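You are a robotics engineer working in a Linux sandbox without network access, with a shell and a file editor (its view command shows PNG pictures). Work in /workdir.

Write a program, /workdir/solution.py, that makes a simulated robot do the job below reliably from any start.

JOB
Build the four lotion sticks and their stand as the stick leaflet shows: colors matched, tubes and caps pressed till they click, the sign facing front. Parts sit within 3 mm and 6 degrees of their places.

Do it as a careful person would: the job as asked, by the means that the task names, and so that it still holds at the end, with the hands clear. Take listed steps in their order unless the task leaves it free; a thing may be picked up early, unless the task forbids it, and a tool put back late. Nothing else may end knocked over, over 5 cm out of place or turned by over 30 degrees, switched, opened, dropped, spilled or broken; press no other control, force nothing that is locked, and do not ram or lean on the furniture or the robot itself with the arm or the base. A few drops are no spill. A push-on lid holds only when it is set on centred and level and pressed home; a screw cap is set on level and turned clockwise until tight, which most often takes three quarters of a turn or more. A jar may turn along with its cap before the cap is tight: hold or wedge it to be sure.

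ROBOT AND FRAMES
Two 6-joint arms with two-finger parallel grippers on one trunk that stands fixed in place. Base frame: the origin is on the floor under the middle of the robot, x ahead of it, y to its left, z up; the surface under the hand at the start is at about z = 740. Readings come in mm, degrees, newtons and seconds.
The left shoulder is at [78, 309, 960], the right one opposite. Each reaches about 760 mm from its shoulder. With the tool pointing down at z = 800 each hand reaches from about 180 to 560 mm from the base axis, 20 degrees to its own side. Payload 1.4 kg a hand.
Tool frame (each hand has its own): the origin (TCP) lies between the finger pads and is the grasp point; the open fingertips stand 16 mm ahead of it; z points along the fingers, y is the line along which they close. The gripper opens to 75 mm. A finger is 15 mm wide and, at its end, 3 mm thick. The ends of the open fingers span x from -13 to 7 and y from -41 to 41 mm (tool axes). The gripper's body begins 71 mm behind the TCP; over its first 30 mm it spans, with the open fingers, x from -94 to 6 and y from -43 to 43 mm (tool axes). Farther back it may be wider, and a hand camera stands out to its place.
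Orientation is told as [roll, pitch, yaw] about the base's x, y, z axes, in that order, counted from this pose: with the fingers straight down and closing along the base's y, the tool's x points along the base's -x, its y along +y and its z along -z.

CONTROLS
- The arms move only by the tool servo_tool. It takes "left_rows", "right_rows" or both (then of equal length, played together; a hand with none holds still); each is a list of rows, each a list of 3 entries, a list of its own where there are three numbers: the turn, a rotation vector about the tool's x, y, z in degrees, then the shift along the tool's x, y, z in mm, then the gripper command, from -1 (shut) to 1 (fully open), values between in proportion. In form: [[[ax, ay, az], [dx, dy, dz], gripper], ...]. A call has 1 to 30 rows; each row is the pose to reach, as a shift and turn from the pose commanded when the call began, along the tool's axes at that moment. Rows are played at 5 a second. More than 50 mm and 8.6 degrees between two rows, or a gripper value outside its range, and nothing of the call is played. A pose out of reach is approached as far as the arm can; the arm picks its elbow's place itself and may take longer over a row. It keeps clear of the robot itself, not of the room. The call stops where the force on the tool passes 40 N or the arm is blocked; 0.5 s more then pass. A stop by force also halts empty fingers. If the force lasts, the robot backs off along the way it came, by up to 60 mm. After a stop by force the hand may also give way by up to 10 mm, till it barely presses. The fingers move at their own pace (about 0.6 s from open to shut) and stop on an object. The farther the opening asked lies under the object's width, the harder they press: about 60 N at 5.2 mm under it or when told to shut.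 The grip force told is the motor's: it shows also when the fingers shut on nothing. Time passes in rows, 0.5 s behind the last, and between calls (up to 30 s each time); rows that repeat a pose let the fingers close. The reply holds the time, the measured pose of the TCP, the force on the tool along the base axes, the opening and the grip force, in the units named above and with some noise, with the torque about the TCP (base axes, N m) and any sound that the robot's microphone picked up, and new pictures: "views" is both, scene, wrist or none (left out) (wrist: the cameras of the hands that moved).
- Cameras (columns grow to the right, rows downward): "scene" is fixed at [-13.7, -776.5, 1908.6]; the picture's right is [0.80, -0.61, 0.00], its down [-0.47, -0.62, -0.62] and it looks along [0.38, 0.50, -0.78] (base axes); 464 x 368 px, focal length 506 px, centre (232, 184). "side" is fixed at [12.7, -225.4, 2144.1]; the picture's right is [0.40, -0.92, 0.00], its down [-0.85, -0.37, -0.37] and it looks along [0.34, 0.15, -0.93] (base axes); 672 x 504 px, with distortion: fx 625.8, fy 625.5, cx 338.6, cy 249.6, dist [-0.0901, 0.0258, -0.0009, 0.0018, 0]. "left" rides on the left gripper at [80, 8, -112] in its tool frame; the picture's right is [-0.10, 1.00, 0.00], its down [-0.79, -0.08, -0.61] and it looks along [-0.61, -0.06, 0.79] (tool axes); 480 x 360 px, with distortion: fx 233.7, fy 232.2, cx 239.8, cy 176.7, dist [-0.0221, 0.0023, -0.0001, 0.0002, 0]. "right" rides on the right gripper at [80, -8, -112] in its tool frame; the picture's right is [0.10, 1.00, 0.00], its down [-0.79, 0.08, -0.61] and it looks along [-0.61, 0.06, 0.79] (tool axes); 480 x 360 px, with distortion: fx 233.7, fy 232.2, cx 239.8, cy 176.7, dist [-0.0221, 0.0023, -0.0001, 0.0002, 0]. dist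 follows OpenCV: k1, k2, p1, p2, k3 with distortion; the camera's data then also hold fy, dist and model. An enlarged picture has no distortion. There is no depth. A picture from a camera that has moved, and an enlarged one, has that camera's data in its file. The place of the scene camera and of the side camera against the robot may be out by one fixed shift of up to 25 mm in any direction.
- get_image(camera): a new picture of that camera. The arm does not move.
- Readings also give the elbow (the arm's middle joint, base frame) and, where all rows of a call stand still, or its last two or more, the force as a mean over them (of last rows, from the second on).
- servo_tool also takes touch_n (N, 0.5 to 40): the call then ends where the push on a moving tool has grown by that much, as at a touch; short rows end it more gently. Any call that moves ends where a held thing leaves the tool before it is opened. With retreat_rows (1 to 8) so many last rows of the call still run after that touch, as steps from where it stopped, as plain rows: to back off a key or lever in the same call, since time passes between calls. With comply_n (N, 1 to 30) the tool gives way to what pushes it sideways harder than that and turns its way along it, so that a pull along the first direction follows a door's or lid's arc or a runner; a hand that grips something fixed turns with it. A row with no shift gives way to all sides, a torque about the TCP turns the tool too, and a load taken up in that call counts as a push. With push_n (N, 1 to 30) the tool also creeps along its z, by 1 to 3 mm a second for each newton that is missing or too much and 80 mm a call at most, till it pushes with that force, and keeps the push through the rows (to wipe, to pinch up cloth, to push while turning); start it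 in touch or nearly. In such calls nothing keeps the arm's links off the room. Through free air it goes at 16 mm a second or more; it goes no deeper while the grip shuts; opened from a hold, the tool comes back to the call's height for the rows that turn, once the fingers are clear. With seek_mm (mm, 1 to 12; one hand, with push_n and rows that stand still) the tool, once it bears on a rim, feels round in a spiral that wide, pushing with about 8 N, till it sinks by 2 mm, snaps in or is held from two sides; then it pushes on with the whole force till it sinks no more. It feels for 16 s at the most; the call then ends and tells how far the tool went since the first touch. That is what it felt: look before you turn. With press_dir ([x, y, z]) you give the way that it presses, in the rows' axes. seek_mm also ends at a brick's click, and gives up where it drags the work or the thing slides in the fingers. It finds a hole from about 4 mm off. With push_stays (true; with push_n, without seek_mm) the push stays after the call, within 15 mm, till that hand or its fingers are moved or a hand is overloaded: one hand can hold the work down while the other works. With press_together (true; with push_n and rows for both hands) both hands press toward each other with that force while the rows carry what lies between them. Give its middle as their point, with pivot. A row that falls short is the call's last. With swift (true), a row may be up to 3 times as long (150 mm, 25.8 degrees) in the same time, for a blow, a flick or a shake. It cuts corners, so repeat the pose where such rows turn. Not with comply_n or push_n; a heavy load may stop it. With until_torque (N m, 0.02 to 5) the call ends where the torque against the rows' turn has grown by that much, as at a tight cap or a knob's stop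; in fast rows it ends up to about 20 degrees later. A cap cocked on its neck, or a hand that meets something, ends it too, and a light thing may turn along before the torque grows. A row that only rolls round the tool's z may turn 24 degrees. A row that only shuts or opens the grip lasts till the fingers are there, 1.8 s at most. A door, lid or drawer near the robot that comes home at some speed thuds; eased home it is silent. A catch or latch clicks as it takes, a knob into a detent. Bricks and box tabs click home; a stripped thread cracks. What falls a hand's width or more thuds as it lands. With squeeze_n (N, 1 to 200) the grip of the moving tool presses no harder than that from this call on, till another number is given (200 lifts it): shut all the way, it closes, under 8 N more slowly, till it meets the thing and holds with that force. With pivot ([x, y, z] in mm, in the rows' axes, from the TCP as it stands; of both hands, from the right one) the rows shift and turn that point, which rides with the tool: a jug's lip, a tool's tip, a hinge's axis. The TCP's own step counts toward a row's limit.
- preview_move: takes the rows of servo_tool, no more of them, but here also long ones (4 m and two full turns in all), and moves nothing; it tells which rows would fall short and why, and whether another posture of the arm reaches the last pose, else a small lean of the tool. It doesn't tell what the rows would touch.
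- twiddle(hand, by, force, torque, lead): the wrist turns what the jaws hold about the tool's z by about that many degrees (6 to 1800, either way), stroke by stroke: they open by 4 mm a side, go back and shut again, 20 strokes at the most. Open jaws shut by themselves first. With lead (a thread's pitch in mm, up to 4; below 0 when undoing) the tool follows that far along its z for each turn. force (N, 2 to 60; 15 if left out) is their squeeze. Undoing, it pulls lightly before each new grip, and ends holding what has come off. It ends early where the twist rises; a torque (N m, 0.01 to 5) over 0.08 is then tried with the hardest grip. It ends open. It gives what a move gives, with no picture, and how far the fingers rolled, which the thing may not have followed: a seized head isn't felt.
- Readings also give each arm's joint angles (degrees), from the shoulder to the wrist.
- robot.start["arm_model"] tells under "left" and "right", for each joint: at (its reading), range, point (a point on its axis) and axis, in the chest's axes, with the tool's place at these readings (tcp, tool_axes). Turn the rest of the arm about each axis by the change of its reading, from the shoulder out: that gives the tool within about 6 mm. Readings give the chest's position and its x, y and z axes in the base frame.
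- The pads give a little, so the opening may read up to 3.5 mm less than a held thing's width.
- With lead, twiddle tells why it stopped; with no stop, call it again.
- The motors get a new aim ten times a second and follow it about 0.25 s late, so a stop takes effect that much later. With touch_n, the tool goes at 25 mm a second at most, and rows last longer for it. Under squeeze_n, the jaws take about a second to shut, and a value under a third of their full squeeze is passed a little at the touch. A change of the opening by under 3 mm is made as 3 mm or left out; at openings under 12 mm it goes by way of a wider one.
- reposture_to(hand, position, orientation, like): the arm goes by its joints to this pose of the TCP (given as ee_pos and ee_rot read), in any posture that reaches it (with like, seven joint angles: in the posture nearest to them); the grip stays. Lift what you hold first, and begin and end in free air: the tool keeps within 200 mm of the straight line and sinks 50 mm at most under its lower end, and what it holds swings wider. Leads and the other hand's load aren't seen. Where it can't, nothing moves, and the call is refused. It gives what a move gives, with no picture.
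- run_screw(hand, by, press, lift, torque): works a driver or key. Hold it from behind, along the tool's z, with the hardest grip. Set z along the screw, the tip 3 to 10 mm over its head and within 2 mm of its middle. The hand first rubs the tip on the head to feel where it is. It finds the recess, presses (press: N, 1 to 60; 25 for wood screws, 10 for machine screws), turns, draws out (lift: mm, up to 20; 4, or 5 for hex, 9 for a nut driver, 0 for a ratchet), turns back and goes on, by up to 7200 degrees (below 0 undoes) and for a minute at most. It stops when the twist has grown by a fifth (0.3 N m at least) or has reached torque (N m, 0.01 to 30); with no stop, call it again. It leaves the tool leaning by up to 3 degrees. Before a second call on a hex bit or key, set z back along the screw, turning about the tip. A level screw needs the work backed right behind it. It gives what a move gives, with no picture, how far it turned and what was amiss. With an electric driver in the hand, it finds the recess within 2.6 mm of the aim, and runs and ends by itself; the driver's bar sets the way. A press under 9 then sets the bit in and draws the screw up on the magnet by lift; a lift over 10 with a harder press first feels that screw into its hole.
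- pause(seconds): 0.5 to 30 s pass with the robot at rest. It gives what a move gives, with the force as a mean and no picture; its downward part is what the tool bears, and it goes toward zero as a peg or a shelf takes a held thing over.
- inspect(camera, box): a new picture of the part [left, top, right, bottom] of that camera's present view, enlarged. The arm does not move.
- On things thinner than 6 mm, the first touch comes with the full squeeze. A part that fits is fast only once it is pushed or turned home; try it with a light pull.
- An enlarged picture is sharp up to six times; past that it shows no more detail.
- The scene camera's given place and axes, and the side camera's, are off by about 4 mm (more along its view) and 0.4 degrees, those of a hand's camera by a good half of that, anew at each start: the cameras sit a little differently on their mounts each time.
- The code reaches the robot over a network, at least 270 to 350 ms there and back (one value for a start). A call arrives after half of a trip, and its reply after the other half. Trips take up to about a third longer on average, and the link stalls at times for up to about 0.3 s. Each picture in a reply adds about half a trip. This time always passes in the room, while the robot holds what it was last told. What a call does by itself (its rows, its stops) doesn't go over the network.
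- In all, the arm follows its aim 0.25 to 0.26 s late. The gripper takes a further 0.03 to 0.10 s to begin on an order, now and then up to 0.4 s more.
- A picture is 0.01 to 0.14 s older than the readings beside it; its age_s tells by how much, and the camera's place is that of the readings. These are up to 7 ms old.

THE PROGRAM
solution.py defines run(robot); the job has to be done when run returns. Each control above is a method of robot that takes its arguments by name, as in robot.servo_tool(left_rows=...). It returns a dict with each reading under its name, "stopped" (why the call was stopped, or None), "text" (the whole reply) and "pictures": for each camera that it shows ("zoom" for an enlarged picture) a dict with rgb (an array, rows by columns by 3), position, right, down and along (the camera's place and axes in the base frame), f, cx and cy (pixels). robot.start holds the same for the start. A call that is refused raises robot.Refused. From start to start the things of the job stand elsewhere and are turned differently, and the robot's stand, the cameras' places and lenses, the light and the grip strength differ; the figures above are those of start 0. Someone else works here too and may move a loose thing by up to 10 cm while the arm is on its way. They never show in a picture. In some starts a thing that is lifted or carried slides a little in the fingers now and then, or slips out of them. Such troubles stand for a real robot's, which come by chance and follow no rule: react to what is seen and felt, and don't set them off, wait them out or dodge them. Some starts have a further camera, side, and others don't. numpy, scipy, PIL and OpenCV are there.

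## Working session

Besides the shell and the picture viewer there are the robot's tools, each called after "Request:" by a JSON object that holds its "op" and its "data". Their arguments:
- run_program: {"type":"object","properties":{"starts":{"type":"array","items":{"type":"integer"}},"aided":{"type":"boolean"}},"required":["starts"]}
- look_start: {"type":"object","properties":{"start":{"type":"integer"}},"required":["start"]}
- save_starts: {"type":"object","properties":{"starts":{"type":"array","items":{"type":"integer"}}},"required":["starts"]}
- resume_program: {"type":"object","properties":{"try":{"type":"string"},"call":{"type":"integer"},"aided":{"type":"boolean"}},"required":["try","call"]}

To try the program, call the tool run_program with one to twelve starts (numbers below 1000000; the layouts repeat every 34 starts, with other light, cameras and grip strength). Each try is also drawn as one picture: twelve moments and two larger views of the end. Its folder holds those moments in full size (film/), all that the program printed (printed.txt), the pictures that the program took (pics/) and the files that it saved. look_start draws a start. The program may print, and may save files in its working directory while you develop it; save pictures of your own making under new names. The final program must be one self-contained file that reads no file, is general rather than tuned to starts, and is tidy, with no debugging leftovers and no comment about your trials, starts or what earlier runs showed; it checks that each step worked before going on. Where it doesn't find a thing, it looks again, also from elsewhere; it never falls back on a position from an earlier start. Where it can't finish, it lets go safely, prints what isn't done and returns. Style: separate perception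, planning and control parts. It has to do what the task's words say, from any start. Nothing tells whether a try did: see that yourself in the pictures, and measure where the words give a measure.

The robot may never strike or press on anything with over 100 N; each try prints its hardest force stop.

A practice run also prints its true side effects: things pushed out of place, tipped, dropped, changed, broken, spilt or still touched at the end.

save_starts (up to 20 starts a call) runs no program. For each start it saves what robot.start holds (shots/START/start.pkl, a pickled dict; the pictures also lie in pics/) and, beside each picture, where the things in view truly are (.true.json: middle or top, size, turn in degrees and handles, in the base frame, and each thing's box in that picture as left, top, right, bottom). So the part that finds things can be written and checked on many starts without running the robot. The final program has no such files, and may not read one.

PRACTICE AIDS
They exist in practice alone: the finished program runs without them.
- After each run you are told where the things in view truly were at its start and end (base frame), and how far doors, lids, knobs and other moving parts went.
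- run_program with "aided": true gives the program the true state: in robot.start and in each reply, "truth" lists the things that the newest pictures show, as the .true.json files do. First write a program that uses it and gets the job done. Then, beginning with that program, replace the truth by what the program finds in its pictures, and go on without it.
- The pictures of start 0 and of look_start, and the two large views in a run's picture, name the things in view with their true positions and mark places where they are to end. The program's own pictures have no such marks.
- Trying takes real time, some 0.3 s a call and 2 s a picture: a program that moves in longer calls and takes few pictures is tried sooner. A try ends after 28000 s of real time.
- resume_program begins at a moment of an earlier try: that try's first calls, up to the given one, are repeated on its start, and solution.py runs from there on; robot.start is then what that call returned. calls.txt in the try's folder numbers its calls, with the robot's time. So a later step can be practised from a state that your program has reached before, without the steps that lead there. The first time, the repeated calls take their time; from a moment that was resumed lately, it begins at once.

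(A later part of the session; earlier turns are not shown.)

```bash
cd /workdir && wc -l src/*.py && cat src/10_geometry.py src/15_kinematics.py
```

```text
   102 src/10_geometry.py
    76 src/15_kinematics.py
   270 src/20_shapes.py
   178 src/30_vision.py
    88 src/32_search.py
   321 src/35_world.py
   166 src/40_planning.py
   250 src/42_handling.py
   147 src/50_control.py
   176 src/55_looking.py
   339 src/60_building.py
  2113 total
import copy
import functools
import itertools
from collections import namedtuple

import cv2
import numpy as np
from scipy.linalg import block_diag
from scipy.sparse import coo_matrix
from scipy.sparse.csgraph import dijkstra
from scipy.spatial import ConvexHull, cKDTree
from scipy.spatial.distance import cdist
from scipy.spatial.transform import Rotation

# ======================================================================================
# Geometry: poses are 4 x 4 matrices, lengths are in mm, angles in degrees
# ======================================================================================

X, Y, Z = np.eye(3)


def shift(*offset):
    pose = np.eye(4)
    pose[:3, 3] = offset[0] if len(offset) == 1 else offset
    return pose


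def turn(vector):
    """The rotation by a rotation vector."""
    pose = np.eye(4)
    pose[:3, :3] = cv2.Rodrigues(np.radians(np.asarray(vector, float)))[0]
    return pose


def turn_of(pose):
    skew = np.array([pose[2, 1] - pose[1, 2], pose[0, 2] - pose[2, 0], pose[1, 0] - pose[0, 1]])
    angle = np.arctan2(length(skew), np.trace(pose[:3, :3]) - 1)
    if angle > 3:
        return Rotation.from_matrix(pose[:3, :3]).as_rotvec(degrees=True)
    return skew * np.degrees(angle) / (length(skew) + 1e-15)


def inverse(pose):
    result = np.eye(4)
    result[:3, :3] = pose[:3, :3].T
    result[:3, 3] = -pose[:3, :3].T @ pose[:3, 3]
    return result


def apply(pose, points):
    return np.asarray(points, float) @ pose[:3, :3].T + pose[:3, 3]


def nudge(pose, step, pivot=None):
    """The pose shifted by step[:3] and turned by step[3:] about its origin (outer axes)."""
    pivot = pose[:3, 3] if pivot is None else pivot
    return shift(pivot + step[:3]) @ turn(step[3:]) @ shift(-pivot) @ pose


def difference(goal, pose):
    """The step that nudges pose to goal."""
    return np.r_[goal[:3, 3] - pose[:3, 3], turn_of(goal @ inverse(pose))]


def cross(a, b):
    return a[..., [1, 2, 0]] * b[..., [2, 0, 1]] - a[..., [2, 0, 1]] * b[..., [1, 2, 0]]


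def lever(offset):
    """How a body's step (shift, turn) shows at a point `offset` away from the centre of the turn."""
    slopes = np.eye(6)
    slopes[:3, 3:] = np.radians(cross(np.eye(3), offset)).T
    return slopes


def unit(vectors):
    return vectors / (np.linalg.norm(vectors, axis=-1, keepdims=True) + 1e-12)


def length(vector):
    return float(np.linalg.norm(vector))


def wrap(angle):
    return (angle + 180.0) % 360.0 - 180.0


def bearing(vector):
    return float(np.degrees(np.arctan2(vector[1], vector[0])))


def lean(pose):
    """The angle between a pose's z axis and the vertical."""
    return float(np.degrees(np.arccos(np.clip(pose[2, 2], -1, 1))))


def standing(x, y, z, yaw=0.0):
    return shift(x, y, z) @ turn(Z * yaw)


def yaw_of(pose):
    return bearing(pose[:3, 0])


# ======================================================================================
# Kinematics
# ======================================================================================

DOWN = np.diag([-1.0, 1.0, -1.0, 1.0])
JOINTS = [0, 1, 3, 4, 5, 6]
WRIST = np.array([0.0, 0.0, -166.0])


def tool_pose(position, heading, tilt=0.0, roll=0.0):
    """Fingers down, then tilted forward towards the heading, then rolled about themselves."""
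    return shift(position) @ turn(Z * heading) @ turn(-Y * tilt) @ turn(Z * roll) @ DOWN


class Chain:
    """The joints of one arm."""

    def __init__(self, model, chest):
        self.rest = np.array(model["at"], float)[JOINTS]
        self.limits = np.array(model["range"], float)[JOINTS]
        self.points = apply(chest, np.array(model["point"], float)[JOINTS])
        self.axes = unit(np.array(model["axis"], float)[JOINTS] @ chest[:3, :3].T)
        tool = shift(model["tcp"])
        tool[:3, :3] = Rotation.from_matrix(np.array(model["tool_axes"]).T).as_matrix()
        self.tool = chest @ tool
        self.foot = self.points[0]

    def forward(self, angles):
        """The tool's pose, and the axis and a point of each joint."""
        pose, axes, points = np.eye(4), np.zeros((6, 3)), np.zeros((6, 3))
        for k, (axis, point) in enumerate(zip(self.axes, self.points)):
            axes[k], points[k] = pose[:3, :3] @ axis, pose[:3, :3] @ point + pose[:3, 3]
            joint = turn(axis * (angles[k] - self.rest[k]))
            joint[:3, 3] = point - joint[:3, :3] @ point
            pose = pose @ joint
        return pose @ self.tool, axes, points

    def jacobian(self, angles, at):
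        """How a point that rides with the tool shifts and turns for a degree of each joint."""
        _, axes, points = self.forward(angles)
        return np.vstack([np.radians(cross(axes, at - points)).T, axes.T])

    def refine(self, goal, angles, offsets=0.0):
        """The readings near `angles` that reach a pose when the joints are off by `offsets`, or None."""
        angles, scale = np.array(angles, float), np.array([1, 1, 1, 3, 3, 3])
        for _ in range(18):
            pose, axes, points = self.forward(angles + offsets)
            error = difference(goal, pose) * scale
            if length(error) < 0.02:
                return angles
            slopes = np.vstack([np.radians(cross(axes, pose[:3, 3] - points)).T, 3 * axes.T])
            step = np.linalg.solve(slopes.T @ slopes + 0.01 * np.eye(6), slopes.T @ error)
            angles = np.clip(angles + step * min(1, 35 / abs(step).max()), *self.limits.T)
        return None

    def solve(self, goal, offsets=0.0):
        """The readings that reach a pose, or None."""
        angles = np.array([self.axes[0, 2] * bearing(apply(goal, WRIST) - self.foot), 30, 85, 50, 90, 0])
        pose, axes, _ = self.forward(angles)
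        rest = inverse(pose) @ goal
        roll = bearing((rest[0, 0] + rest[1, 1], rest[1, 0] - rest[0, 1]))
        angles[5] = np.clip(roll * axes[5] @ pose[:3, 2], *self.limits[5])
        return self.refine(goal, angles, offsets)

    def bones(self, angles):
        """Points along the middle of the links: those up to the elbow, the forearm, and the hand with its camera."""
        tool, _, points = self.forward(angles)
        knots = [points[0] - 100 * Z, *points, *apply(tool, [(-45, 0, -80), (80, 0, -115)])]
        bones = np.linspace(knots[:-1], knots[1:], 10, axis=1)
        return [part.reshape(-1, 3) for part in np.split(bones, [3, 5])]

    def slack(self, angles):
        """How far the joints are from their ends and the elbow from being stretched."""
        return min((angles - self.limits[:, 0]).min(), (self.limits[:, 1] - angles).min(), (angles[2] - 18) / 2)
```

```bash
cd /workdir && cat src/40_planning.py src/42_handling.py
```

```text
# ======================================================================================
# Planning 1: ways through free air
# ======================================================================================


class Failed(Exception):
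    """A step didn't work."""


class NoWay(Failed):
    """A hand can't get to a pose."""


def gap_between(first, second):
    """About the distance between two bodies, each a (shape, pose)."""
    relative = inverse(first[1]) @ second[1]
    apart = length(apply(relative, second[0].middle) - first[0].middle) - first[0].radius - second[0].radius
    if apart > 30:
        return apart
    gaps = [30.0]
    for shape, points in ((first[0], apply(relative, second[0].skin)),
                          (second[0], apply(inverse(relative), first[0].skin))):
        near = points[np.linalg.norm(points - shape.middle, axis=1) < shape.radius + 30]
        gaps += [shape.gap(near).min()] if len(near) else []
    return min(gaps)


# The table, the robot's base, and the leaflets at the back.
ROOM = (Shape().block((-200, -900, 0), (900, 900, TABLE_Z)),
        Shape().block((-200, -460, 700), (130, 460, 830)),
        Shape().solid([(x, y, z) for x, z in ((700, TABLE_Z), (790, 1100), (900, TABLE_Z)) for y in (-900, 900)]))
MAST = np.array([-60.0, 0.0])


def clearance(world, arm, tool, opening, ignore=(), loaded=False):
    """The least gap that a hand, if `loaded` with what it holds, would leave to anything."""
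    own = [(hand_shape(round(opening)), tool), (CAMERA_ARM, tool)]
    points = apply(tool, np.vstack([shape.skin for shape, _ in own]))
    own += [(arm.held.shape, tool @ arm.held.place)] if loaded and arm.held else []
    others = [(thing.shape, thing.pose) for thing in world.known() if thing not in ignore and thing is not arm.held]
    if world.other(arm) not in ignore:
        others += [world.other(arm).hand, (CAMERA_ARM, world.other(arm).pose)]
    return min([gap_between(a, b) for a in own for b in others]
               + [shape.gap(points).min() for shape in ROOM] + [world.wall - points[:, 1].max()])


def elbow_room(world, arm, angles):
    """About the gap that an arm would leave to the other arm, its own shoulder, the wall and the mast."""
    other, links = world.other(arm), arm.chain.bones(angles)
    bones = np.vstack(links)
    return min(cdist(bones, np.vstack(other.chain.bones(other.angles))).min() - 120,
               cdist(links[0], links[2]).min() - 72,
               world.wall - bones[:, 1].max() - 35,
               cdist(bones[:, :2], [MAST]).min() - 130)


def straight(arm, goal, angles):
    """Joint angles along a straight line of the tool, or None where it leaves the arm's reach."""
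    start = arm.pose_at(angles)
    step = difference(goal, start)
    count = int(max(length(step[:3]) / 20, length(step[3:]) / 6)) + 1
    path = []
    for k in range(1, count + 1):
        angles = arm.angles_for(nudge(start, step * k / count), angles)
        if angles is None:
            return None
        path.append(angles)
    return path


def swing(start, end):
    return list(np.linspace(start, end, int(abs(end - start).max() / 4) + 2)[1:])


def raised(arm, angles, height):
    """Joint angles that lift the tool to a height, drawing it in where the arm can't reach otherwise."""
    tool = arm.pose_at(angles)
    if tool[2, 3] >= height:
        return []
    inward = unit((arm.chain.foot - tool[:3, 3]) * (1, 1, 0))
    for back in (0, 20, 40, 70, 110):
        path = straight(arm, shift(Z * (height - tool[2, 3]) + back * inward) @ tool, angles)
        if path and arm.chain.slack(path[-1]) > 1:
            return path
    return None


def routes(world, arm, goal, opening):
    """Paths of joint angles that take the hand to a pose through free air: up, across as low as may be, and down."""
    end = arm.angles_for(goal)
    if end is None:
        return
    ends = [(tool[:3, 3], clearance(world, arm, tool, opening, loaded=True)) for tool in (arm.pose, goal)]
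    room = min([20] + [elbow_room(world, arm, angles) - 2 for angles in (arm.angles, end)])

    def free(angles):
        tool = arm.pose_at(angles)
        wanted = min([18] + [gap - 2 + 0.15 * length((tool[:3, 3] - place)[:2]) for place, gap in ends])
        return (lean(tool) > 80 and elbow_room(world, arm, angles) > room
                and clearance(world, arm, tool, opening, loaded=True) > wanted)

    ramps = []
    for height in (0, 850, 880, 920, 960, 1000, 1040, 1080):
        up, down = raised(arm, arm.angles, height), raised(arm, end, height)
        if up is not None and down is not None and (up or down or not height) and all(map(free, up + down)):
            ramps.append(([arm.angles] + up, down[::-1] + [end]))
    detours = np.random.default_rng(0).normal(size=(100, 6)) * np.linspace(0, 1, 100)[:, None] * (20, 30, 35, 25, 15, 15)
    for detour, (up, down) in itertools.product(detours, ramps):
        middle = np.clip((up[-1] + down[0]) / 2 + detour, *(arm.chain.limits + (1, -1)).T)
        across = swing(up[-1], middle) + swing(middle, down[0])
        if all(map(free, across[2::4] + across)):
            yield up[1:] + across + down[1:]


def parking_pose(arm):
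    return tool_pose((290, 350 * arm.side, 1000), 0, 5)


def is_parked(arm):
    return length(difference(parking_pose(arm), arm.pose)) < 40


def reaches(arm, *poses, slack=4.0):
    angles = None
    for pose in poses:
        angles = arm.angles_for(pose, angles)
        if angles is None or arm.chain.slack(angles) < slack:
            return False
    return True


def awkwardness(arm, tools):
    """How far tool poses are from the one that presses best: tilted 15 degrees away from the arm's foot."""
    outward = unit((tools[..., :3, 3] - arm.chain.foot) * (1, 1, 0))
    easy = outward * np.sin(np.radians(15)) - Z * np.cos(np.radians(15))
    tilt = np.arccos(np.clip((tools[..., :3, 2] * easy).sum(-1), -1, 1))
    roll = np.arccos(np.clip((tools[..., :3, 1] * cross(Z, outward)).sum(-1), -1, 1))
    return np.degrees(tilt + 0.15 * roll) + 0.05 * np.linalg.norm(tools[..., :3, 3] - arm.chain.foot, axis=-1)


def vantages(world, arm, points, but=(), across=None):
    """Poses, best first, from which a hand's camera sees points past its own fingers.

    The things `but` may hide the points; a line of sight at right angles to `across` is preferred.
    """
    middle, sight = points.mean(0), unit(np.array([-0.27, 0.0, 1.0]))
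    heading = bearing(middle - arm.chain.foot)
    tools = np.array([tool_pose(middle, heading + by, tilt) @ shift(-sight * distance - arm.mount[:3, 3])
                      for by in range(-75, 76, 15) for tilt in (10, 25, 38, 50) for distance in (250, 300, 350)])
    eyes = (tools @ arm.mount)[:, :3, 3]
    costs = 0.3 * awkwardness(arm, tools) + 0.15 * np.linalg.norm(eyes - middle, axis=1)
    if across is not None:
        costs += 40 * (unit((middle - eyes)[:, :2]) @ unit(across[:2])) ** 2
    bodies = [(thing.shape, thing.pose) for thing in world.known() if thing not in but and thing.kind != "tray"]
    bodies += [world.other(arm).hand, (CAMERA_ARM, world.other(arm).pose)]
    points, backs = points[::1 + len(points) // 40], [(shape, inverse(pose)) for shape, pose in bodies]
    for k, eye in enumerate(eyes):
        hidden = [shape.hides(apply(back, points), apply(back, eye), 1.0)
                  for shape, back in backs + [(hand_shape(round(WIDEST)), inverse(tools[k]))]]
        hidden += [~arm.lens.shows(arm.lens.pixels(apply(inverse(tools[k] @ arm.mount), points)), 20)]
        costs[k] += 100 * np.any(hidden, axis=0).mean()
    return (tool for tool in tools[np.argsort(costs)]
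            if reaches(arm, tool) and elbow_room(world, arm, arm.angles_for(tool)) > 40
            and clearance(world, arm, tool, WIDEST) > 22)


# ======================================================================================
# Planning 2: how to take a part, and where it goes
# ======================================================================================

WIDEST = 75.0
BACK_OFF = 45.0
LIFT = 40.0

# Where the pads take a part, how wide it is there and how hard they squeeze; how far above its seat it
# must come in, meets the seat's mouth and is let go; and whether it clicks home.
Handling = namedtuple("Handling", "height width squeeze clear mouth short snaps")
HANDLING = {
    "dial": Handling(42, 5.4, 20, WELL_DEPTH, WELL_DEPTH, 0, False),
    "tube": Handling(30, 30.4, 40, 39, 7, 0, True),
    "refill": Handling(49, 23, 15, 45, 45, 12, False),
    "cap": Handling(20, 32, 40, 23, 10, 0, True),
    "post": Handling(122, 16, 40, SOCKET_DEPTH, SOCKET_DEPTH, 0, False),
    "sign": Handling(52, 4, 40, 75, 50, 0, False),
}
SEAT_HEIGHTS = {"dial": 0.0, "tube": 18.0, "refill": 25.0, "cap": 60.0}

Transfer = namedtuple("Transfer", "arm pick hold end")


def stick_seat(part):
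    """Where a part of a stick belongs, in the stand's axes."""
    return shift(*WELLS[part.colour], STAND_TOP - WELL_DEPTH + SEAT_HEIGHTS[part.kind])


def post_seat(socket):
    """The post's slot faces the other socket."""
    return standing(*socket, STAND_TOP - SOCKET_DEPTH, 0 if socket[0] < 0 else 180)


SIGN_SEAT = shift(0, SOCKETS[0][1], STAND_TOP - SOCKET_DEPTH + SLOT_FLOOR)


def turned(seat, step, cost=0.0):
    """A seat in all its turns about the vertical as (cost, pose); `cost` is per degree."""
    return [(cost * abs(yaw), seat @ turn(Z * yaw)) for yaw in range(step - 180, 181, step)]


def seats_for(world, part):
    """(cost, pose in the stand's axes) of the seats that will do for a part.

    A tube's label should face the front; a post that no hand can turn far enough may go in crosswise first.
    """
    if part.kind == "sign":
        return [(0, SIGN_SEAT)]
    if part.kind == "post":
        return turned(post_seat(SOCKETS[world.parts["post"].index(part)]), 90, 1.0)
    return turned(stick_seat(part), 15, 5.0 * (part.kind == "tube"))


def home(world, part):
    """A part's place in the finished build, in the stand's axes."""
    return min(seats_for(world, part), key=lambda option: option[0])[1]


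def bases_of(world, part):
    """The parts that a part goes onto or into."""
    kind = {"tube": "dial", "refill": "tube", "cap": "tube", "sign": "post"}.get(part.kind)
    return [base for base in world.parts.get(kind, []) if base.colour == part.colour]


def true_seat(world, part, seat):
    """A seat in the base frame, moved sideways to where the mouth of the part below it is seen."""
    bases = bases_of(world, part)
    mouths = sorted((apply(base.place, Z * (seat[2, 3] + HANDLING[part.kind].mouth - base.place[2, 3]))
                     for base in bases), key=lambda mouth: mouth[0])
    if bases:
        yaw = bearing(mouths[1] - mouths[0]) if part.kind == "sign" else yaw_of(seat)
        seat = standing(*np.mean(mouths, axis=0)[:2], seat[2, 3], yaw)
    return world.stand.pose @ seat


def offset(part, pose):
    """How far a part's foot is beside, and how far above, where a pose would have it."""
    ends = np.outer((-1, 1), X) * {"sign": 95, "post": 8}.get(part.kind, 0)
    misses = apply(part.pose, ends) - apply(pose, ends)
    return np.linalg.norm(misses[:, :2], axis=1).max(), misses[:, 2].max()


def sits_right(part, pose):
    """Whether a part is down in a seat at this pose."""
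    miss = apply(inverse(pose), part.middle) - part.shape.middle
    return length(miss[:2]) < 3 and -8 < miss[2] < 3 and lean(part.pose) < 5


def free_spots(world):
    """(cost, pose) of places on the bare table for a part, best where both hands reach."""
    taken = cKDTree(np.vstack([thing.skin[:, :2] for thing in world.known() if thing.carrier not in world.arms]))
    spots = [np.array([x, y]) for x in range(230, 600, 60) for y in range(-435, 436, 60)]
    return [(0.1 * length(spot - (470, -15)), pose) for spot in spots if taken.query(spot)[0] > 50
            for _, pose in turned(standing(*spot, TABLE_Z), 30)]


def holds(part):
    """The ways to hold a part, as poses of the tool in its axes."""
    step = {"post": 90, "sign": 180}.get(part.kind, 15)
    tilts = (14,) if part.kind == "sign" else (8, 15, 22, 30, 38, 45)
    return np.array([turn(Z * heading) @ tool_pose(Z * HANDLING[part.kind].height, 0, tilt) @ shift(-PAD)
                     for heading in range(0, 360, step) for tilt in tilts])


def picks(part, hold):
    """(cost, pose) of a part as the fingers may take it: the thin sign squares up once it is lifted."""
    if part.kind != "sign":
        return [(0, np.eye(4))]
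    return [(1.5 * max(abs(over), 6) + 3 * abs(yaw), nudge(np.eye(4), np.r_[0, 0, 0, over, 0, yaw], apply(hold, PAD)))
            for over in range(-40, 41, 2) for yaw in range(-15, 16, 5)]


def drawn_in(arm, sign, hold, leeway):
    """How far to draw the sign, tray and all, and the tool's pose there.

    Slanted fingers would jam it in its racks, and far out the arm can't hold them upright.
    """
    inward = sign.pose[:3, 1] * np.sign(sign.pose[:3, 1] @ (arm.chain.foot - sign.middle))
    options = [(cost + 0.15 * way, way, shift(way * inward) @ sign.pose @ pick @ hold)
               for way in np.linspace(0, leeway, 9) for cost, pick in picks(sign, hold)]
    for _, way, tool in sorted(options, key=lambda option: option[0]):
        if reaches(arm, tool, shift(Z * LIFT) @ tool, slack=-1):
            return way, tool
    raise NoWay("the sign is out of reach")


def can_take(world, arm, part, tool):
    return (reaches(arm, tool, tool @ shift(0, 0, -BACK_OFF), shift(Z * LIFT) @ tool)
            and all(clearance(world, arm, tool @ shift(0, 0, -back), HANDLING[part.kind].width + 22,
                              [part, *world.arms]) > 2 for back in (0, 20)))


def can_set(world, arm, part, tool):
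    handling = HANDLING[part.kind]
    return (reaches(arm, tool, tool @ shift(0, 0, -BACK_OFF), shift(Z * (handling.clear + 18)) @ tool)
            and clearance(world, arm, shift(Z * handling.short) @ tool, handling.width + 10, [part, *world.arms]) > 0)


def plan_transfer(world, part, goals):
    """The easiest way to bring a part to one of the goals, given as (cost, pose), or None."""
    options, ends = [], np.array([end for _, end in goals])
    for arm in world.arms:
        if arm.held is part:
            starts = [(0, None, inverse(part.place))]
        elif part.carrier in world.arms:
            continue
        else:
            starts = [(cost + awkwardness(arm, part.pose @ pick @ hold), pick, hold)
                      for hold in holds(part) for cost, pick in picks(part, hold)]
        for first, pick, hold in starts:
            options += [(first + cost + last, Transfer(arm, pick, hold, end))
                        for (cost, end), last in zip(goals, awkwardness(arm, ends @ hold))]
    verdicts = {}

    def passes(test, arm, tool):
        key = (test, arm, tuple(np.round(tool, 2).ravel()))
        if key not in verdicts:
            verdicts[key] = test(world, arm, part, tool)
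        return verdicts[key]

    for _, plan in sorted(options, key=lambda option: option[0]):
        if ((plan.pick is None or passes(can_take, plan.arm, part.pose @ plan.pick @ plan.hold))
                and passes(can_set, plan.arm, plan.end @ plan.hold)):
            return plan
    return None


# ======================================================================================
# Planning 3: sliding the stand to where both hands reach it
# ======================================================================================

WORK_PLACE = standing(295, -15, TABLE_Z, -90)
PINCH_OPENING = 52.0


def at_work_place(stand):
    miss = difference(WORK_PLACE, stand.pose)
    return length(miss[:2]) < 18 and abs(miss[5]) < 7


def stand_path(world):
    """Poses along which the stand slides to the work place, as far from other things as it can."""
    stand, step = world.stand, np.array([15.0, 15.0, 10.0])
    corner = np.array([*WORK_PLACE[:2, 3], yaw_of(WORK_PLACE)]) - step * (5, 20, 0)
    size = np.array([32, 38, 36])
    cells = np.indices(size).reshape(3, -1).T
    others = [thing.skin[:, :2] for thing in world.known() if stand not in (thing, thing.carrier)]
    others = cKDTree(np.vstack(others + [[(x, y) for x in (140, 710) for y in range(-600, 600, 5)]]))
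    rim = np.unique(stand.shape.skin[:, :2].round(-1), axis=0)
    plane = np.stack(np.meshgrid(np.arange(0, 900, 4), np.arange(-600, 500, 4), indexing="ij"), -1)
    room = others.query(plane)[0]
    gaps = np.zeros(size)
    for k in range(size[2]):
        points = (corner + step * cells[k::size[2]])[:, None, :2] + rim @ turn(Z * (corner[2] + k * step[2]))[:2, :2].T
        index = np.round((points - plane[0, 0]) / 4).astype(int)
        gaps[:, :, k] = room[index[..., 0], index[..., 1]].min(1).reshape(size[:2])
    price = 1 + (25 / (gaps.ravel() + 2)) ** 4
    links = []
    for move in itertools.product((-1, 0, 1), repeat=3):
        to = cells + move
        inside = np.flatnonzero(((to >= 0) & (to < size))[:, :2].all(1))
        to = np.ravel_multi_index(to[inside].T, size, mode="wrap")
        links.append((length(move) * (price[inside] + price[to]), inside, to))
    weights, rows, columns = map(np.concatenate, zip(*links))

    def cell(pose):
        index = np.round((np.array([*pose[:2, 3], yaw_of(pose)]) - corner) / step).astype(int)
        return np.ravel_multi_index(index, size, mode=("clip", "clip", "wrap"))

    onward = dijkstra(coo_matrix((weights, (rows, columns))), indices=cell(WORK_PLACE), return_predecessors=True)[1]
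    nodes = [cell(stand.pose)]
    while onward[nodes[-1]] >= 0:
        nodes.append(onward[nodes[-1]])
    path = np.vstack([[*stand.pose[:2, 3], yaw_of(stand.pose)], corner + step * cells[nodes[1:] or nodes]])
    path[:, 2] = np.unwrap(path[:, 2], period=360)
    path[1:-1] = (path[:-2] + path[1:-1] + path[2:]) / 3
    return [standing(x, y, stand.pose[2, 3], yaw) for x, y, yaw in path]


def stand_pinches():
    """Poses of the tool, in the stand's axes, that pinch the wood beside the wells with the fingertips."""
    wells = np.array(list(WELLS.values()))
    sites = [(spot, (90, -90)) for spot in (wells[1:] + wells[:-1]) / 2]
    sites += [((x, -41.4), (0, 180)) for x, _ in wells]
    return [tool_pose((*spot, STAND_TOP - WELL_DEPTH + 1.5 + 0.07 * tilt), heading, tilt) @ shift(0, 0, -16)
            for spot, headings in sites for heading in headings for tilt in (0, 12, 24)]


def plan_drag(world):
    """The hand and pinch that take the stand farthest on its way, and the stand's poses that far."""
    stand, path, options = world.stand, stand_path(world), []
    for arm, pinch in itertools.product(world.arms, stand_pinches()):
        if reaches(arm, path[0] @ pinch, path[0] @ pinch @ shift(0, 0, -BACK_OFF)):
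            angles, count = None, 0
            for pose in path:
                angles = arm.angles_for(pose @ pinch, angles)
                if angles is None or arm.chain.slack(angles) < 4:
                    break
                count += 1
            strain = awkwardness(arm, np.array(path[:count]) @ pinch).mean() + 0.1 * length(pinch[:2, 3])
            options.append((strain / 10 - count - 5 * (count == len(path)), count, arm, pinch))
    riders = [thing for thing in world.known() if stand in (thing, thing.carrier)] + world.arms
    for _, count, arm, pinch in sorted(options, key=lambda option: option[0]):
        if (count > 1 and clearance(world, arm, path[0] @ pinch, PINCH_OPENING, [stand, *world.arms]) > 3
                and all(clearance(world, arm, pose @ pinch, PINCH_OPENING, riders) > 8 for pose in path[:count:2])):
            return arm, pinch, path[1:count]
    raise Failed("no hand can move the stand")
```

```bash
cd /workdir && cat src/50_control.py src/55_looking.py
```

```text
# ======================================================================================
# Control 1: moving the arms
# ======================================================================================

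ROW_MM, ROW_DEGREES = 42.0, 7.5
SWERVE = np.array([0.45, 0, 0, 0, 0.6, 0.8])


def downward(arm, force):
    """The options of a move that presses straight down."""
    return {"push_n": force, "press_dir": (-arm.pose[2, :3]).tolist()}


class Driver:
    """Moves the arms and takes pictures."""

    def __init__(self, robot):
        self.robot = robot
        pictures = {name: robot.get_image(camera=name)["pictures"][name] for name in ("left", "right")}
        self.world = World(robot.start, pictures)
        self.asked = {arm.name: WIDEST for arm in self.world.arms}
        self.sounds = []

    def call(self, name, **arguments):
        reply = getattr(self.robot, name)(**arguments)
        for arm in self.world.arms:
            if f"{arm.name}_ee_pos" in reply:
                arm.read(reply)
        self.sounds += [line for line in reply["text"].splitlines() if line.startswith("heard")]
        for arm in self.world.arms:
            part = arm.held
            if part and (arm.opening < HANDLING[part.kind].width / 2
                         or f"{arm.name} hand): the held thing left" in (reply.get("stopped") or "")):
                part.lose()
                arm.held = None
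                raise Failed(f"the {part.name} isn't in the fingers")
        return reply

    def heard_click(self):
        return any(word in sound for sound in self.sounds for word in ("snap", "click"))

    def rows(self, arm, readings):
        """Poses, as the arm would read them, as the argument of a move."""
        back, grip = inverse(arm.reading), 2 * self.asked[arm.name] / WIDEST - 1
        return {f"{arm.name}_rows": [[turn_of(back @ pose).tolist(), (back @ pose)[:3, 3].tolist(), grip]
                                     for pose in readings]}

    def play(self, arm, readings, **options):
        return self.call("servo_tool", **self.rows(arm, readings), **options)

    def allows(self, arm, path):
        """Whether the robot finds a path of joint angles clear of itself."""
        readings = [arm.chain.forward(angles)[0] for angles in path[::-(1 + len(path) // 30)][::-1]]
        return "would meet" not in self.robot.preview_move(**self.rows(arm, readings))["text"]

    def follow(self, arm, path, pace=ROW_MM, rest=0, **options):
        """Moves through joint angles at `pace` mm a row; False if the move was stopped."""
        knots = np.array([arm.angles] + list(path))
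        poses = [arm.chain.forward(angles)[0] for angles in knots]
        steps = [difference(b, a) for a, b in zip(poses, poses[1:])]
        cost = np.cumsum([0] + [max(length(s[:3]) / pace, length(s[3:]) / ROW_DEGREES, 1e-6) for s in steps])
        marks = np.linspace(0, cost[-1], int(cost[-1]) + 2)[1:]
        rows = [arm.chain.forward(angles)[0] for angles in np.transpose([np.interp(marks, cost, k) for k in knots.T])]
        rows += rows[-1:] * rest
        while rows:
            first, rows = rows[:29], rows[29:]
            if self.play(arm, first, **options)["stopped"]:
                return False
        return True

    def travel(self, arm, goal, opening=None):
        """Goes to a pose through free air."""
        if opening is not None:
            self.asked[arm.name] = opening
        paths = itertools.islice(routes(self.world, arm, goal, max(arm.opening, self.asked[arm.name])), 12)
        path = next((path for path in paths if self.allows(arm, path)), None)
        if path is None:
            raise NoWay(f"the {arm.name} hand has no free way to {np.round(goal[:3, 3])}")
        arrived = self.follow(arm, path, 32 if arm.held else ROW_MM, rest=1)
        if not arrived or length(difference(goal, arm.pose)) > 25:
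            raise NoWay(f"the {arm.name} hand was stopped on its way")

    def park(self, arm, first=True):
        """Takes a hand out of the way; the other one goes before it if it is shut in."""
        try:
            if not is_parked(arm):
                self.travel(arm, parking_pose(arm))
        except NoWay:
            if not first:
                raise
            self.park(self.world.other(arm), False)
            self.park(arm, False)

    def line(self, arm, *goals, pace=15.0, **options):
        """Goes straight through poses; False if the move was stopped."""
        path = [arm.angles]
        for goal in goals:
            leg = straight(arm, goal, path[-1])
            if leg is None:
                raise NoWay(f"the {arm.name} hand can't reach {np.round(goal[:3, 3])}")
            path += leg
        return self.follow(arm, path[1:], pace, **options)

    def settle(self, arm, goal, within, at=PAD):
        """Corrects what friction and sag have left of the way to a pose, as it shows at a point of the tool."""
        for _ in range(4):
            miss = apply(goal, at) - apply(arm.pose, at)
            if length(miss[:2]) < within and abs(miss[2]) < 1.2 and length(difference(goal, arm.pose)[3:]) < 1.0:
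                break
            self.line(arm, goal)

    def land(self, arm, goal, height=8.0):
        """Comes down on a pose slowly, each joint always from the same side, so that friction acts alike."""
        end = arm.angles_for(goal, arm.angles)
        top = arm.angles_for(shift(Z * height) @ goal, arm.angles)
        if end is None or top is None:
            raise NoWay(f"the {arm.name} hand can't reach {np.round(goal[:3, 3])}")
        rows = [arm.chain.forward(end + (top - end) * down + SWERVE * aside)[0]
                for down, aside in zip((1, 1, 0.83, 0.66, 0.5, 0.33, 0.16, 0), (0.5, 1, 0.75, 0.5, 0.25, 0, 0, 0))]
        return not self.play(arm, rows)["stopped"]

    def grip(self, arm, opening, **options):
        self.asked[arm.name] = opening
        self.play(arm, [arm.reading] * 2, **options)

    def push(self, arm, force, rows, aside=(0, 0), **options):
        """Creeps down till the tool pushes with a force."""
        self.play(arm, [shift(*aside, 0) @ arm.reading] * rows, **downward(arm, force), **options)

    def relax(self, arm):
        """Takes the strain out of the soft arm, so that it won't spring when it lets go."""
        self.push(arm, 1, 5, comply_n=1)

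    def picture(self, arm, points=None, margin=8.0):
        """A picture of a hand's camera, enlarged so that it just holds the points."""
        if points is None:
            return View(self.call("get_image", camera=arm.name)["pictures"][arm.name], arm.gain)
        seen = apply(inverse(arm.camera), points)
        pixels, size = arm.lens.pixels(seen), arm.lens.size
        extra = margin * arm.lens.focal[0] / max(seen[:, 2].min(), 50)
        low, high = np.clip(pixels.min(0) - extra, 0, size), np.clip(pixels.max(0) + extra, 0, size)
        half = size / 2 * np.clip(((high - low) / size).max(), 1 / 6, 1)
        middle = np.clip((low + high) / 2, half, size - half)
        box = [int(round(value)) for value in (*(middle - half), *(middle + half))]
        return View(self.call("inspect", camera=arm.name, box=box)["pictures"]["zoom"], arm.gain)


# ======================================================================================
# Control 2: looking for things
# ======================================================================================


def on_table(point, margin):
    return 150 - margin < point[0] < 700 + margin and -680 - margin < point[1] < 560 + margin


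def white_balance(arm, view):
    """The gains that give the mat in front of the robot its usual colour."""
    spots = [(x, y, TABLE_Z) for x in range(190, 380, 8) for y in range(-500, 460, 8)]
    spots = apply(inverse(arm.camera), spots)
    eye = arm.mount[:3, 3]
    free = view.shows(view.pixels(spots)) & ~arm.hand[0].hides(apply(arm.mount, spots), eye, 3)
    return np.divide(MATERIALS["mat"][0], np.median(view.sample(view.pixels(spots[free])[None])[0], axis=0) + 1)


def upright_rests(thing):
    yaws = {"stand": range(0, 360, 6), "tray": range(-120, -59, 4), "sign": range(0, 360, 6), "post": range(0, 90, 15)}
    return [standing(0, 0, TABLE_Z if thing.kind in ("stand", "tray") else TRAY_Z, yaw)
            for yaw in yaws.get(thing.kind, [0 if thing.last_seen is None else yaw_of(thing.last_seen)])]


class Scout:
    """Finds and measures things with the hands' cameras."""

    def __init__(self, driver):
        self.driver, self.world = driver, driver.world

    def look(self, arm, things, points=None, margin=10.0):
        """Measures things anew in one enlarged picture of them, or of the points; returns what was seen."""
        view = self.driver.picture(arm, np.vstack([t.skin for t in things]) if points is None else points, margin)
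        seen = []
        for thing in things:
            if thing not in seen:
                seen += self.world.measure(arm, view, thing)
        return seen

    def go_to_see(self, arm, points, but=(), across=None):
        """Takes a hand to where its camera sees the points; False if there is no such place."""
        for tool in itertools.islice(vantages(self.world, arm, points, but, across), 8):
            try:
                self.driver.travel(arm, tool, WIDEST)
                return True
            except NoWay:
                continue
        return False

    def free_arms(self, point):
        return sorted((arm for arm in self.world.arms if not arm.held), key=lambda arm: length(arm.chain.foot - point))

    def confirm(self, thing, eyes=(), test=lambda: True):
        """Whether a thing is about where it is thought to be and passes a test.

        The hands `eyes` look from where they are; if that leaves a doubt, the free ones look from elsewhere.
        """
        if thing in [seen for arm in eyes for seen in self.look(arm, [thing], margin=20)] and test():
            return True
        for arm in self.free_arms(thing.middle):
            self.driver.park(self.world.other(arm))
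            if self.go_to_see(arm, thing.skin, [thing]) and thing in self.look(arm, [thing], margin=20) and test():
                return True
        return False

    def guesses(self, arm, view, thing, allowed=on_table):
        others = [other for other in self.world.known() if other is not thing and other.kind != "tray"]
        found = search(view, arm.camera, thing.shape, thing.material, upright_rests(thing), allowed,
                       self.world.in_the_way(arm.camera, [thing]),
                       [other.skin for other in others if other.material == thing.material])
        if thing.kind not in ("stand", "tray"):
            found = [(score, shift(Z * (self.world.floor(pose[:3, 3]) - TRAY_Z)) @ pose) for score, pose in found]
        return [(score, pose) for score, pose in found if thing.kind == "tray"
                or all(gap_between((thing.shape, pose), (other.shape, other.pose)) > -4 for other in others)]

    def best_match(self, arm, view, thing, poses, spread):
        """Puts a thing at the pose that fits a picture best, and returns that match."""
        matches = []
        for pose in poses:
            thing.put(pose, spread)
            matches.append((pose, self.world.match(arm, view, [thing])))
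        thing.place, match = max(matches, key=lambda pair: pair[1].fit.support[0] * np.sqrt(pair[1].fit.seen[0]))
        return match

    def find(self, arm, view, thing, allowed=on_table):
        """Looks for a thing in a picture and checks the best guesses in enlarged ones."""
        world, tried = self.world, []
        for score, pose in self.guesses(arm, view, thing, allowed):
            near = apply(pose, thing.shape.middle)
            if score < 0.2 or len(tried) == 3:
                break
            if any(length(near - other) < 20 for other in tried):
                continue
            tried.append(near)
            close = self.driver.picture(arm, apply(pose, thing.shape.skin), 20)
            guesses = self.guesses(arm, close, thing, lambda point, margin: length((point - near)[:2]) < 30 + margin)
            match = self.best_match(arm, close, thing, [pose] + [guess for _, guess in guesses[:4]], SPOTTED)
            if match.fit.support[0] > 0.6 and match.fit.seen[0] > 0.6:
                if thing.kind == "tray":
                    pose = nudge(thing.pose, match.fit.values[6:])
                    pose = arm.camera @ inverse(nudge(arm.camera, match.fit.values[:6])) @ pose
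                    thing.place = standing(*pose[:2, 3], TABLE_Z, yaw_of(pose))
                else:
                    world.accept(match)
                if thing.kind != "post" or self.find_slot(arm, thing):
                    return True
            thing.place = None
        return False

    def find_slot(self, arm, post):
        """Turns a post's model so that its slot is where a picture of its top shows it; False if none does."""
        view = self.driver.picture(arm, post.skin[post.shape.skin[:, 2] > 100], 6)
        if post not in self.world.measure(arm, view, post):
            return False
        places = [place for _, place in turned(post.place, 90)]
        shades = [slot_shade(view, inverse(arm.camera) @ pose) for _, pose in turned(post.pose, 90)]
        darkest, second = sorted(shades)[:2]
        if darkest < 0.7 * second:
            post.place = places[np.argmin(shades)]
        return darkest < 0.7 * second

    def survey(self):
        """Looks for whatever isn't known from a few high places."""
        world, driver = self.world, self.driver
        for arm, tray in zip(world.arms, world.trays):
            kinds = ("dial", "tube", "post") if arm.side > 0 else ("cap", "refill", "sign")
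            wanted = [world.stand, tray] + [part for kind in kinds for part in world.parts[kind]]
            middle = 320 * arm.side - 50
            for place, heading, tilt in (((370, 90 * arm.side - 50, 1020), -15 * arm.side, 14),
                                         ((350, middle, 1030), 0, 10), ((420, middle, 1060), 0, 30),
                                         ((420, middle + 70, 1060), 0, 30), ((420, middle - 70, 1060), 0, 30)):
                driver.travel(arm, tool_pose(place, heading, tilt))
                view = driver.picture(arm)
                if world.stand.known:
                    world.measure(arm, view, world.stand)
                for thing in wanted:
                    if not thing.known and (thing is world.stand or place[1] * arm.side > 150):
                        self.find(arm, view, thing, lambda p, m: on_table(p, m) and (
                            thing.kind != "tray" or p[1] * arm.side > 0))
                if all(thing.known for thing in wanted):
                    break
            driver.park(arm)
        for tube in world.parts["tube"]:
            if tube.known and world.trays[0].known:
                tube.place = standing(*tube.place[:3, 3], yaw_of(world.trays[0].pose))

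    def balance_colours(self):
        for arm in self.world.arms:
            self.driver.travel(arm, tool_pose((300, 300 * arm.side, 1000), 0), WIDEST)
            arm.gain = white_balance(arm, self.driver.picture(arm))

    def locate(self, thing):
        """Finds a thing that isn't known: first from here, then round where it was last seen, then all over."""
        world, driver = self.world, self.driver
        if thing.known:
            return
        hints = [] if thing.last_seen is None else [apply(thing.last_seen, thing.shape.middle)]
        if any(self.seek(arm, thing) for spot in hints for arm in self.free_arms(spot)[:1]):
            return
        for spot in hints * 2 + [(x, y) for x in (520, 300) for y in (-50, 250, -350)]:
            area = np.array([(spot[0] + x, spot[1] + y, TABLE_Z + 20)
                             for x, y in itertools.product(range(-100, 101, 50), repeat=2)])
            for arm in self.free_arms(area[12]):
                if length((arm.chain.foot - area[12])[:2]) < 720:
                    driver.park(world.other(arm))
                    if self.go_to_see(arm, area, across=area[12] - arm.camera[:3, 3]) and self.seek(arm, thing):
                        return
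        raise Failed(f"the {thing.name} is nowhere to be seen")

    def seek(self, arm, thing):
        view = self.driver.picture(arm)
        if self.world.stand.known:
            self.world.measure(arm, view, self.world.stand)
        return self.find(arm, view, thing)
```

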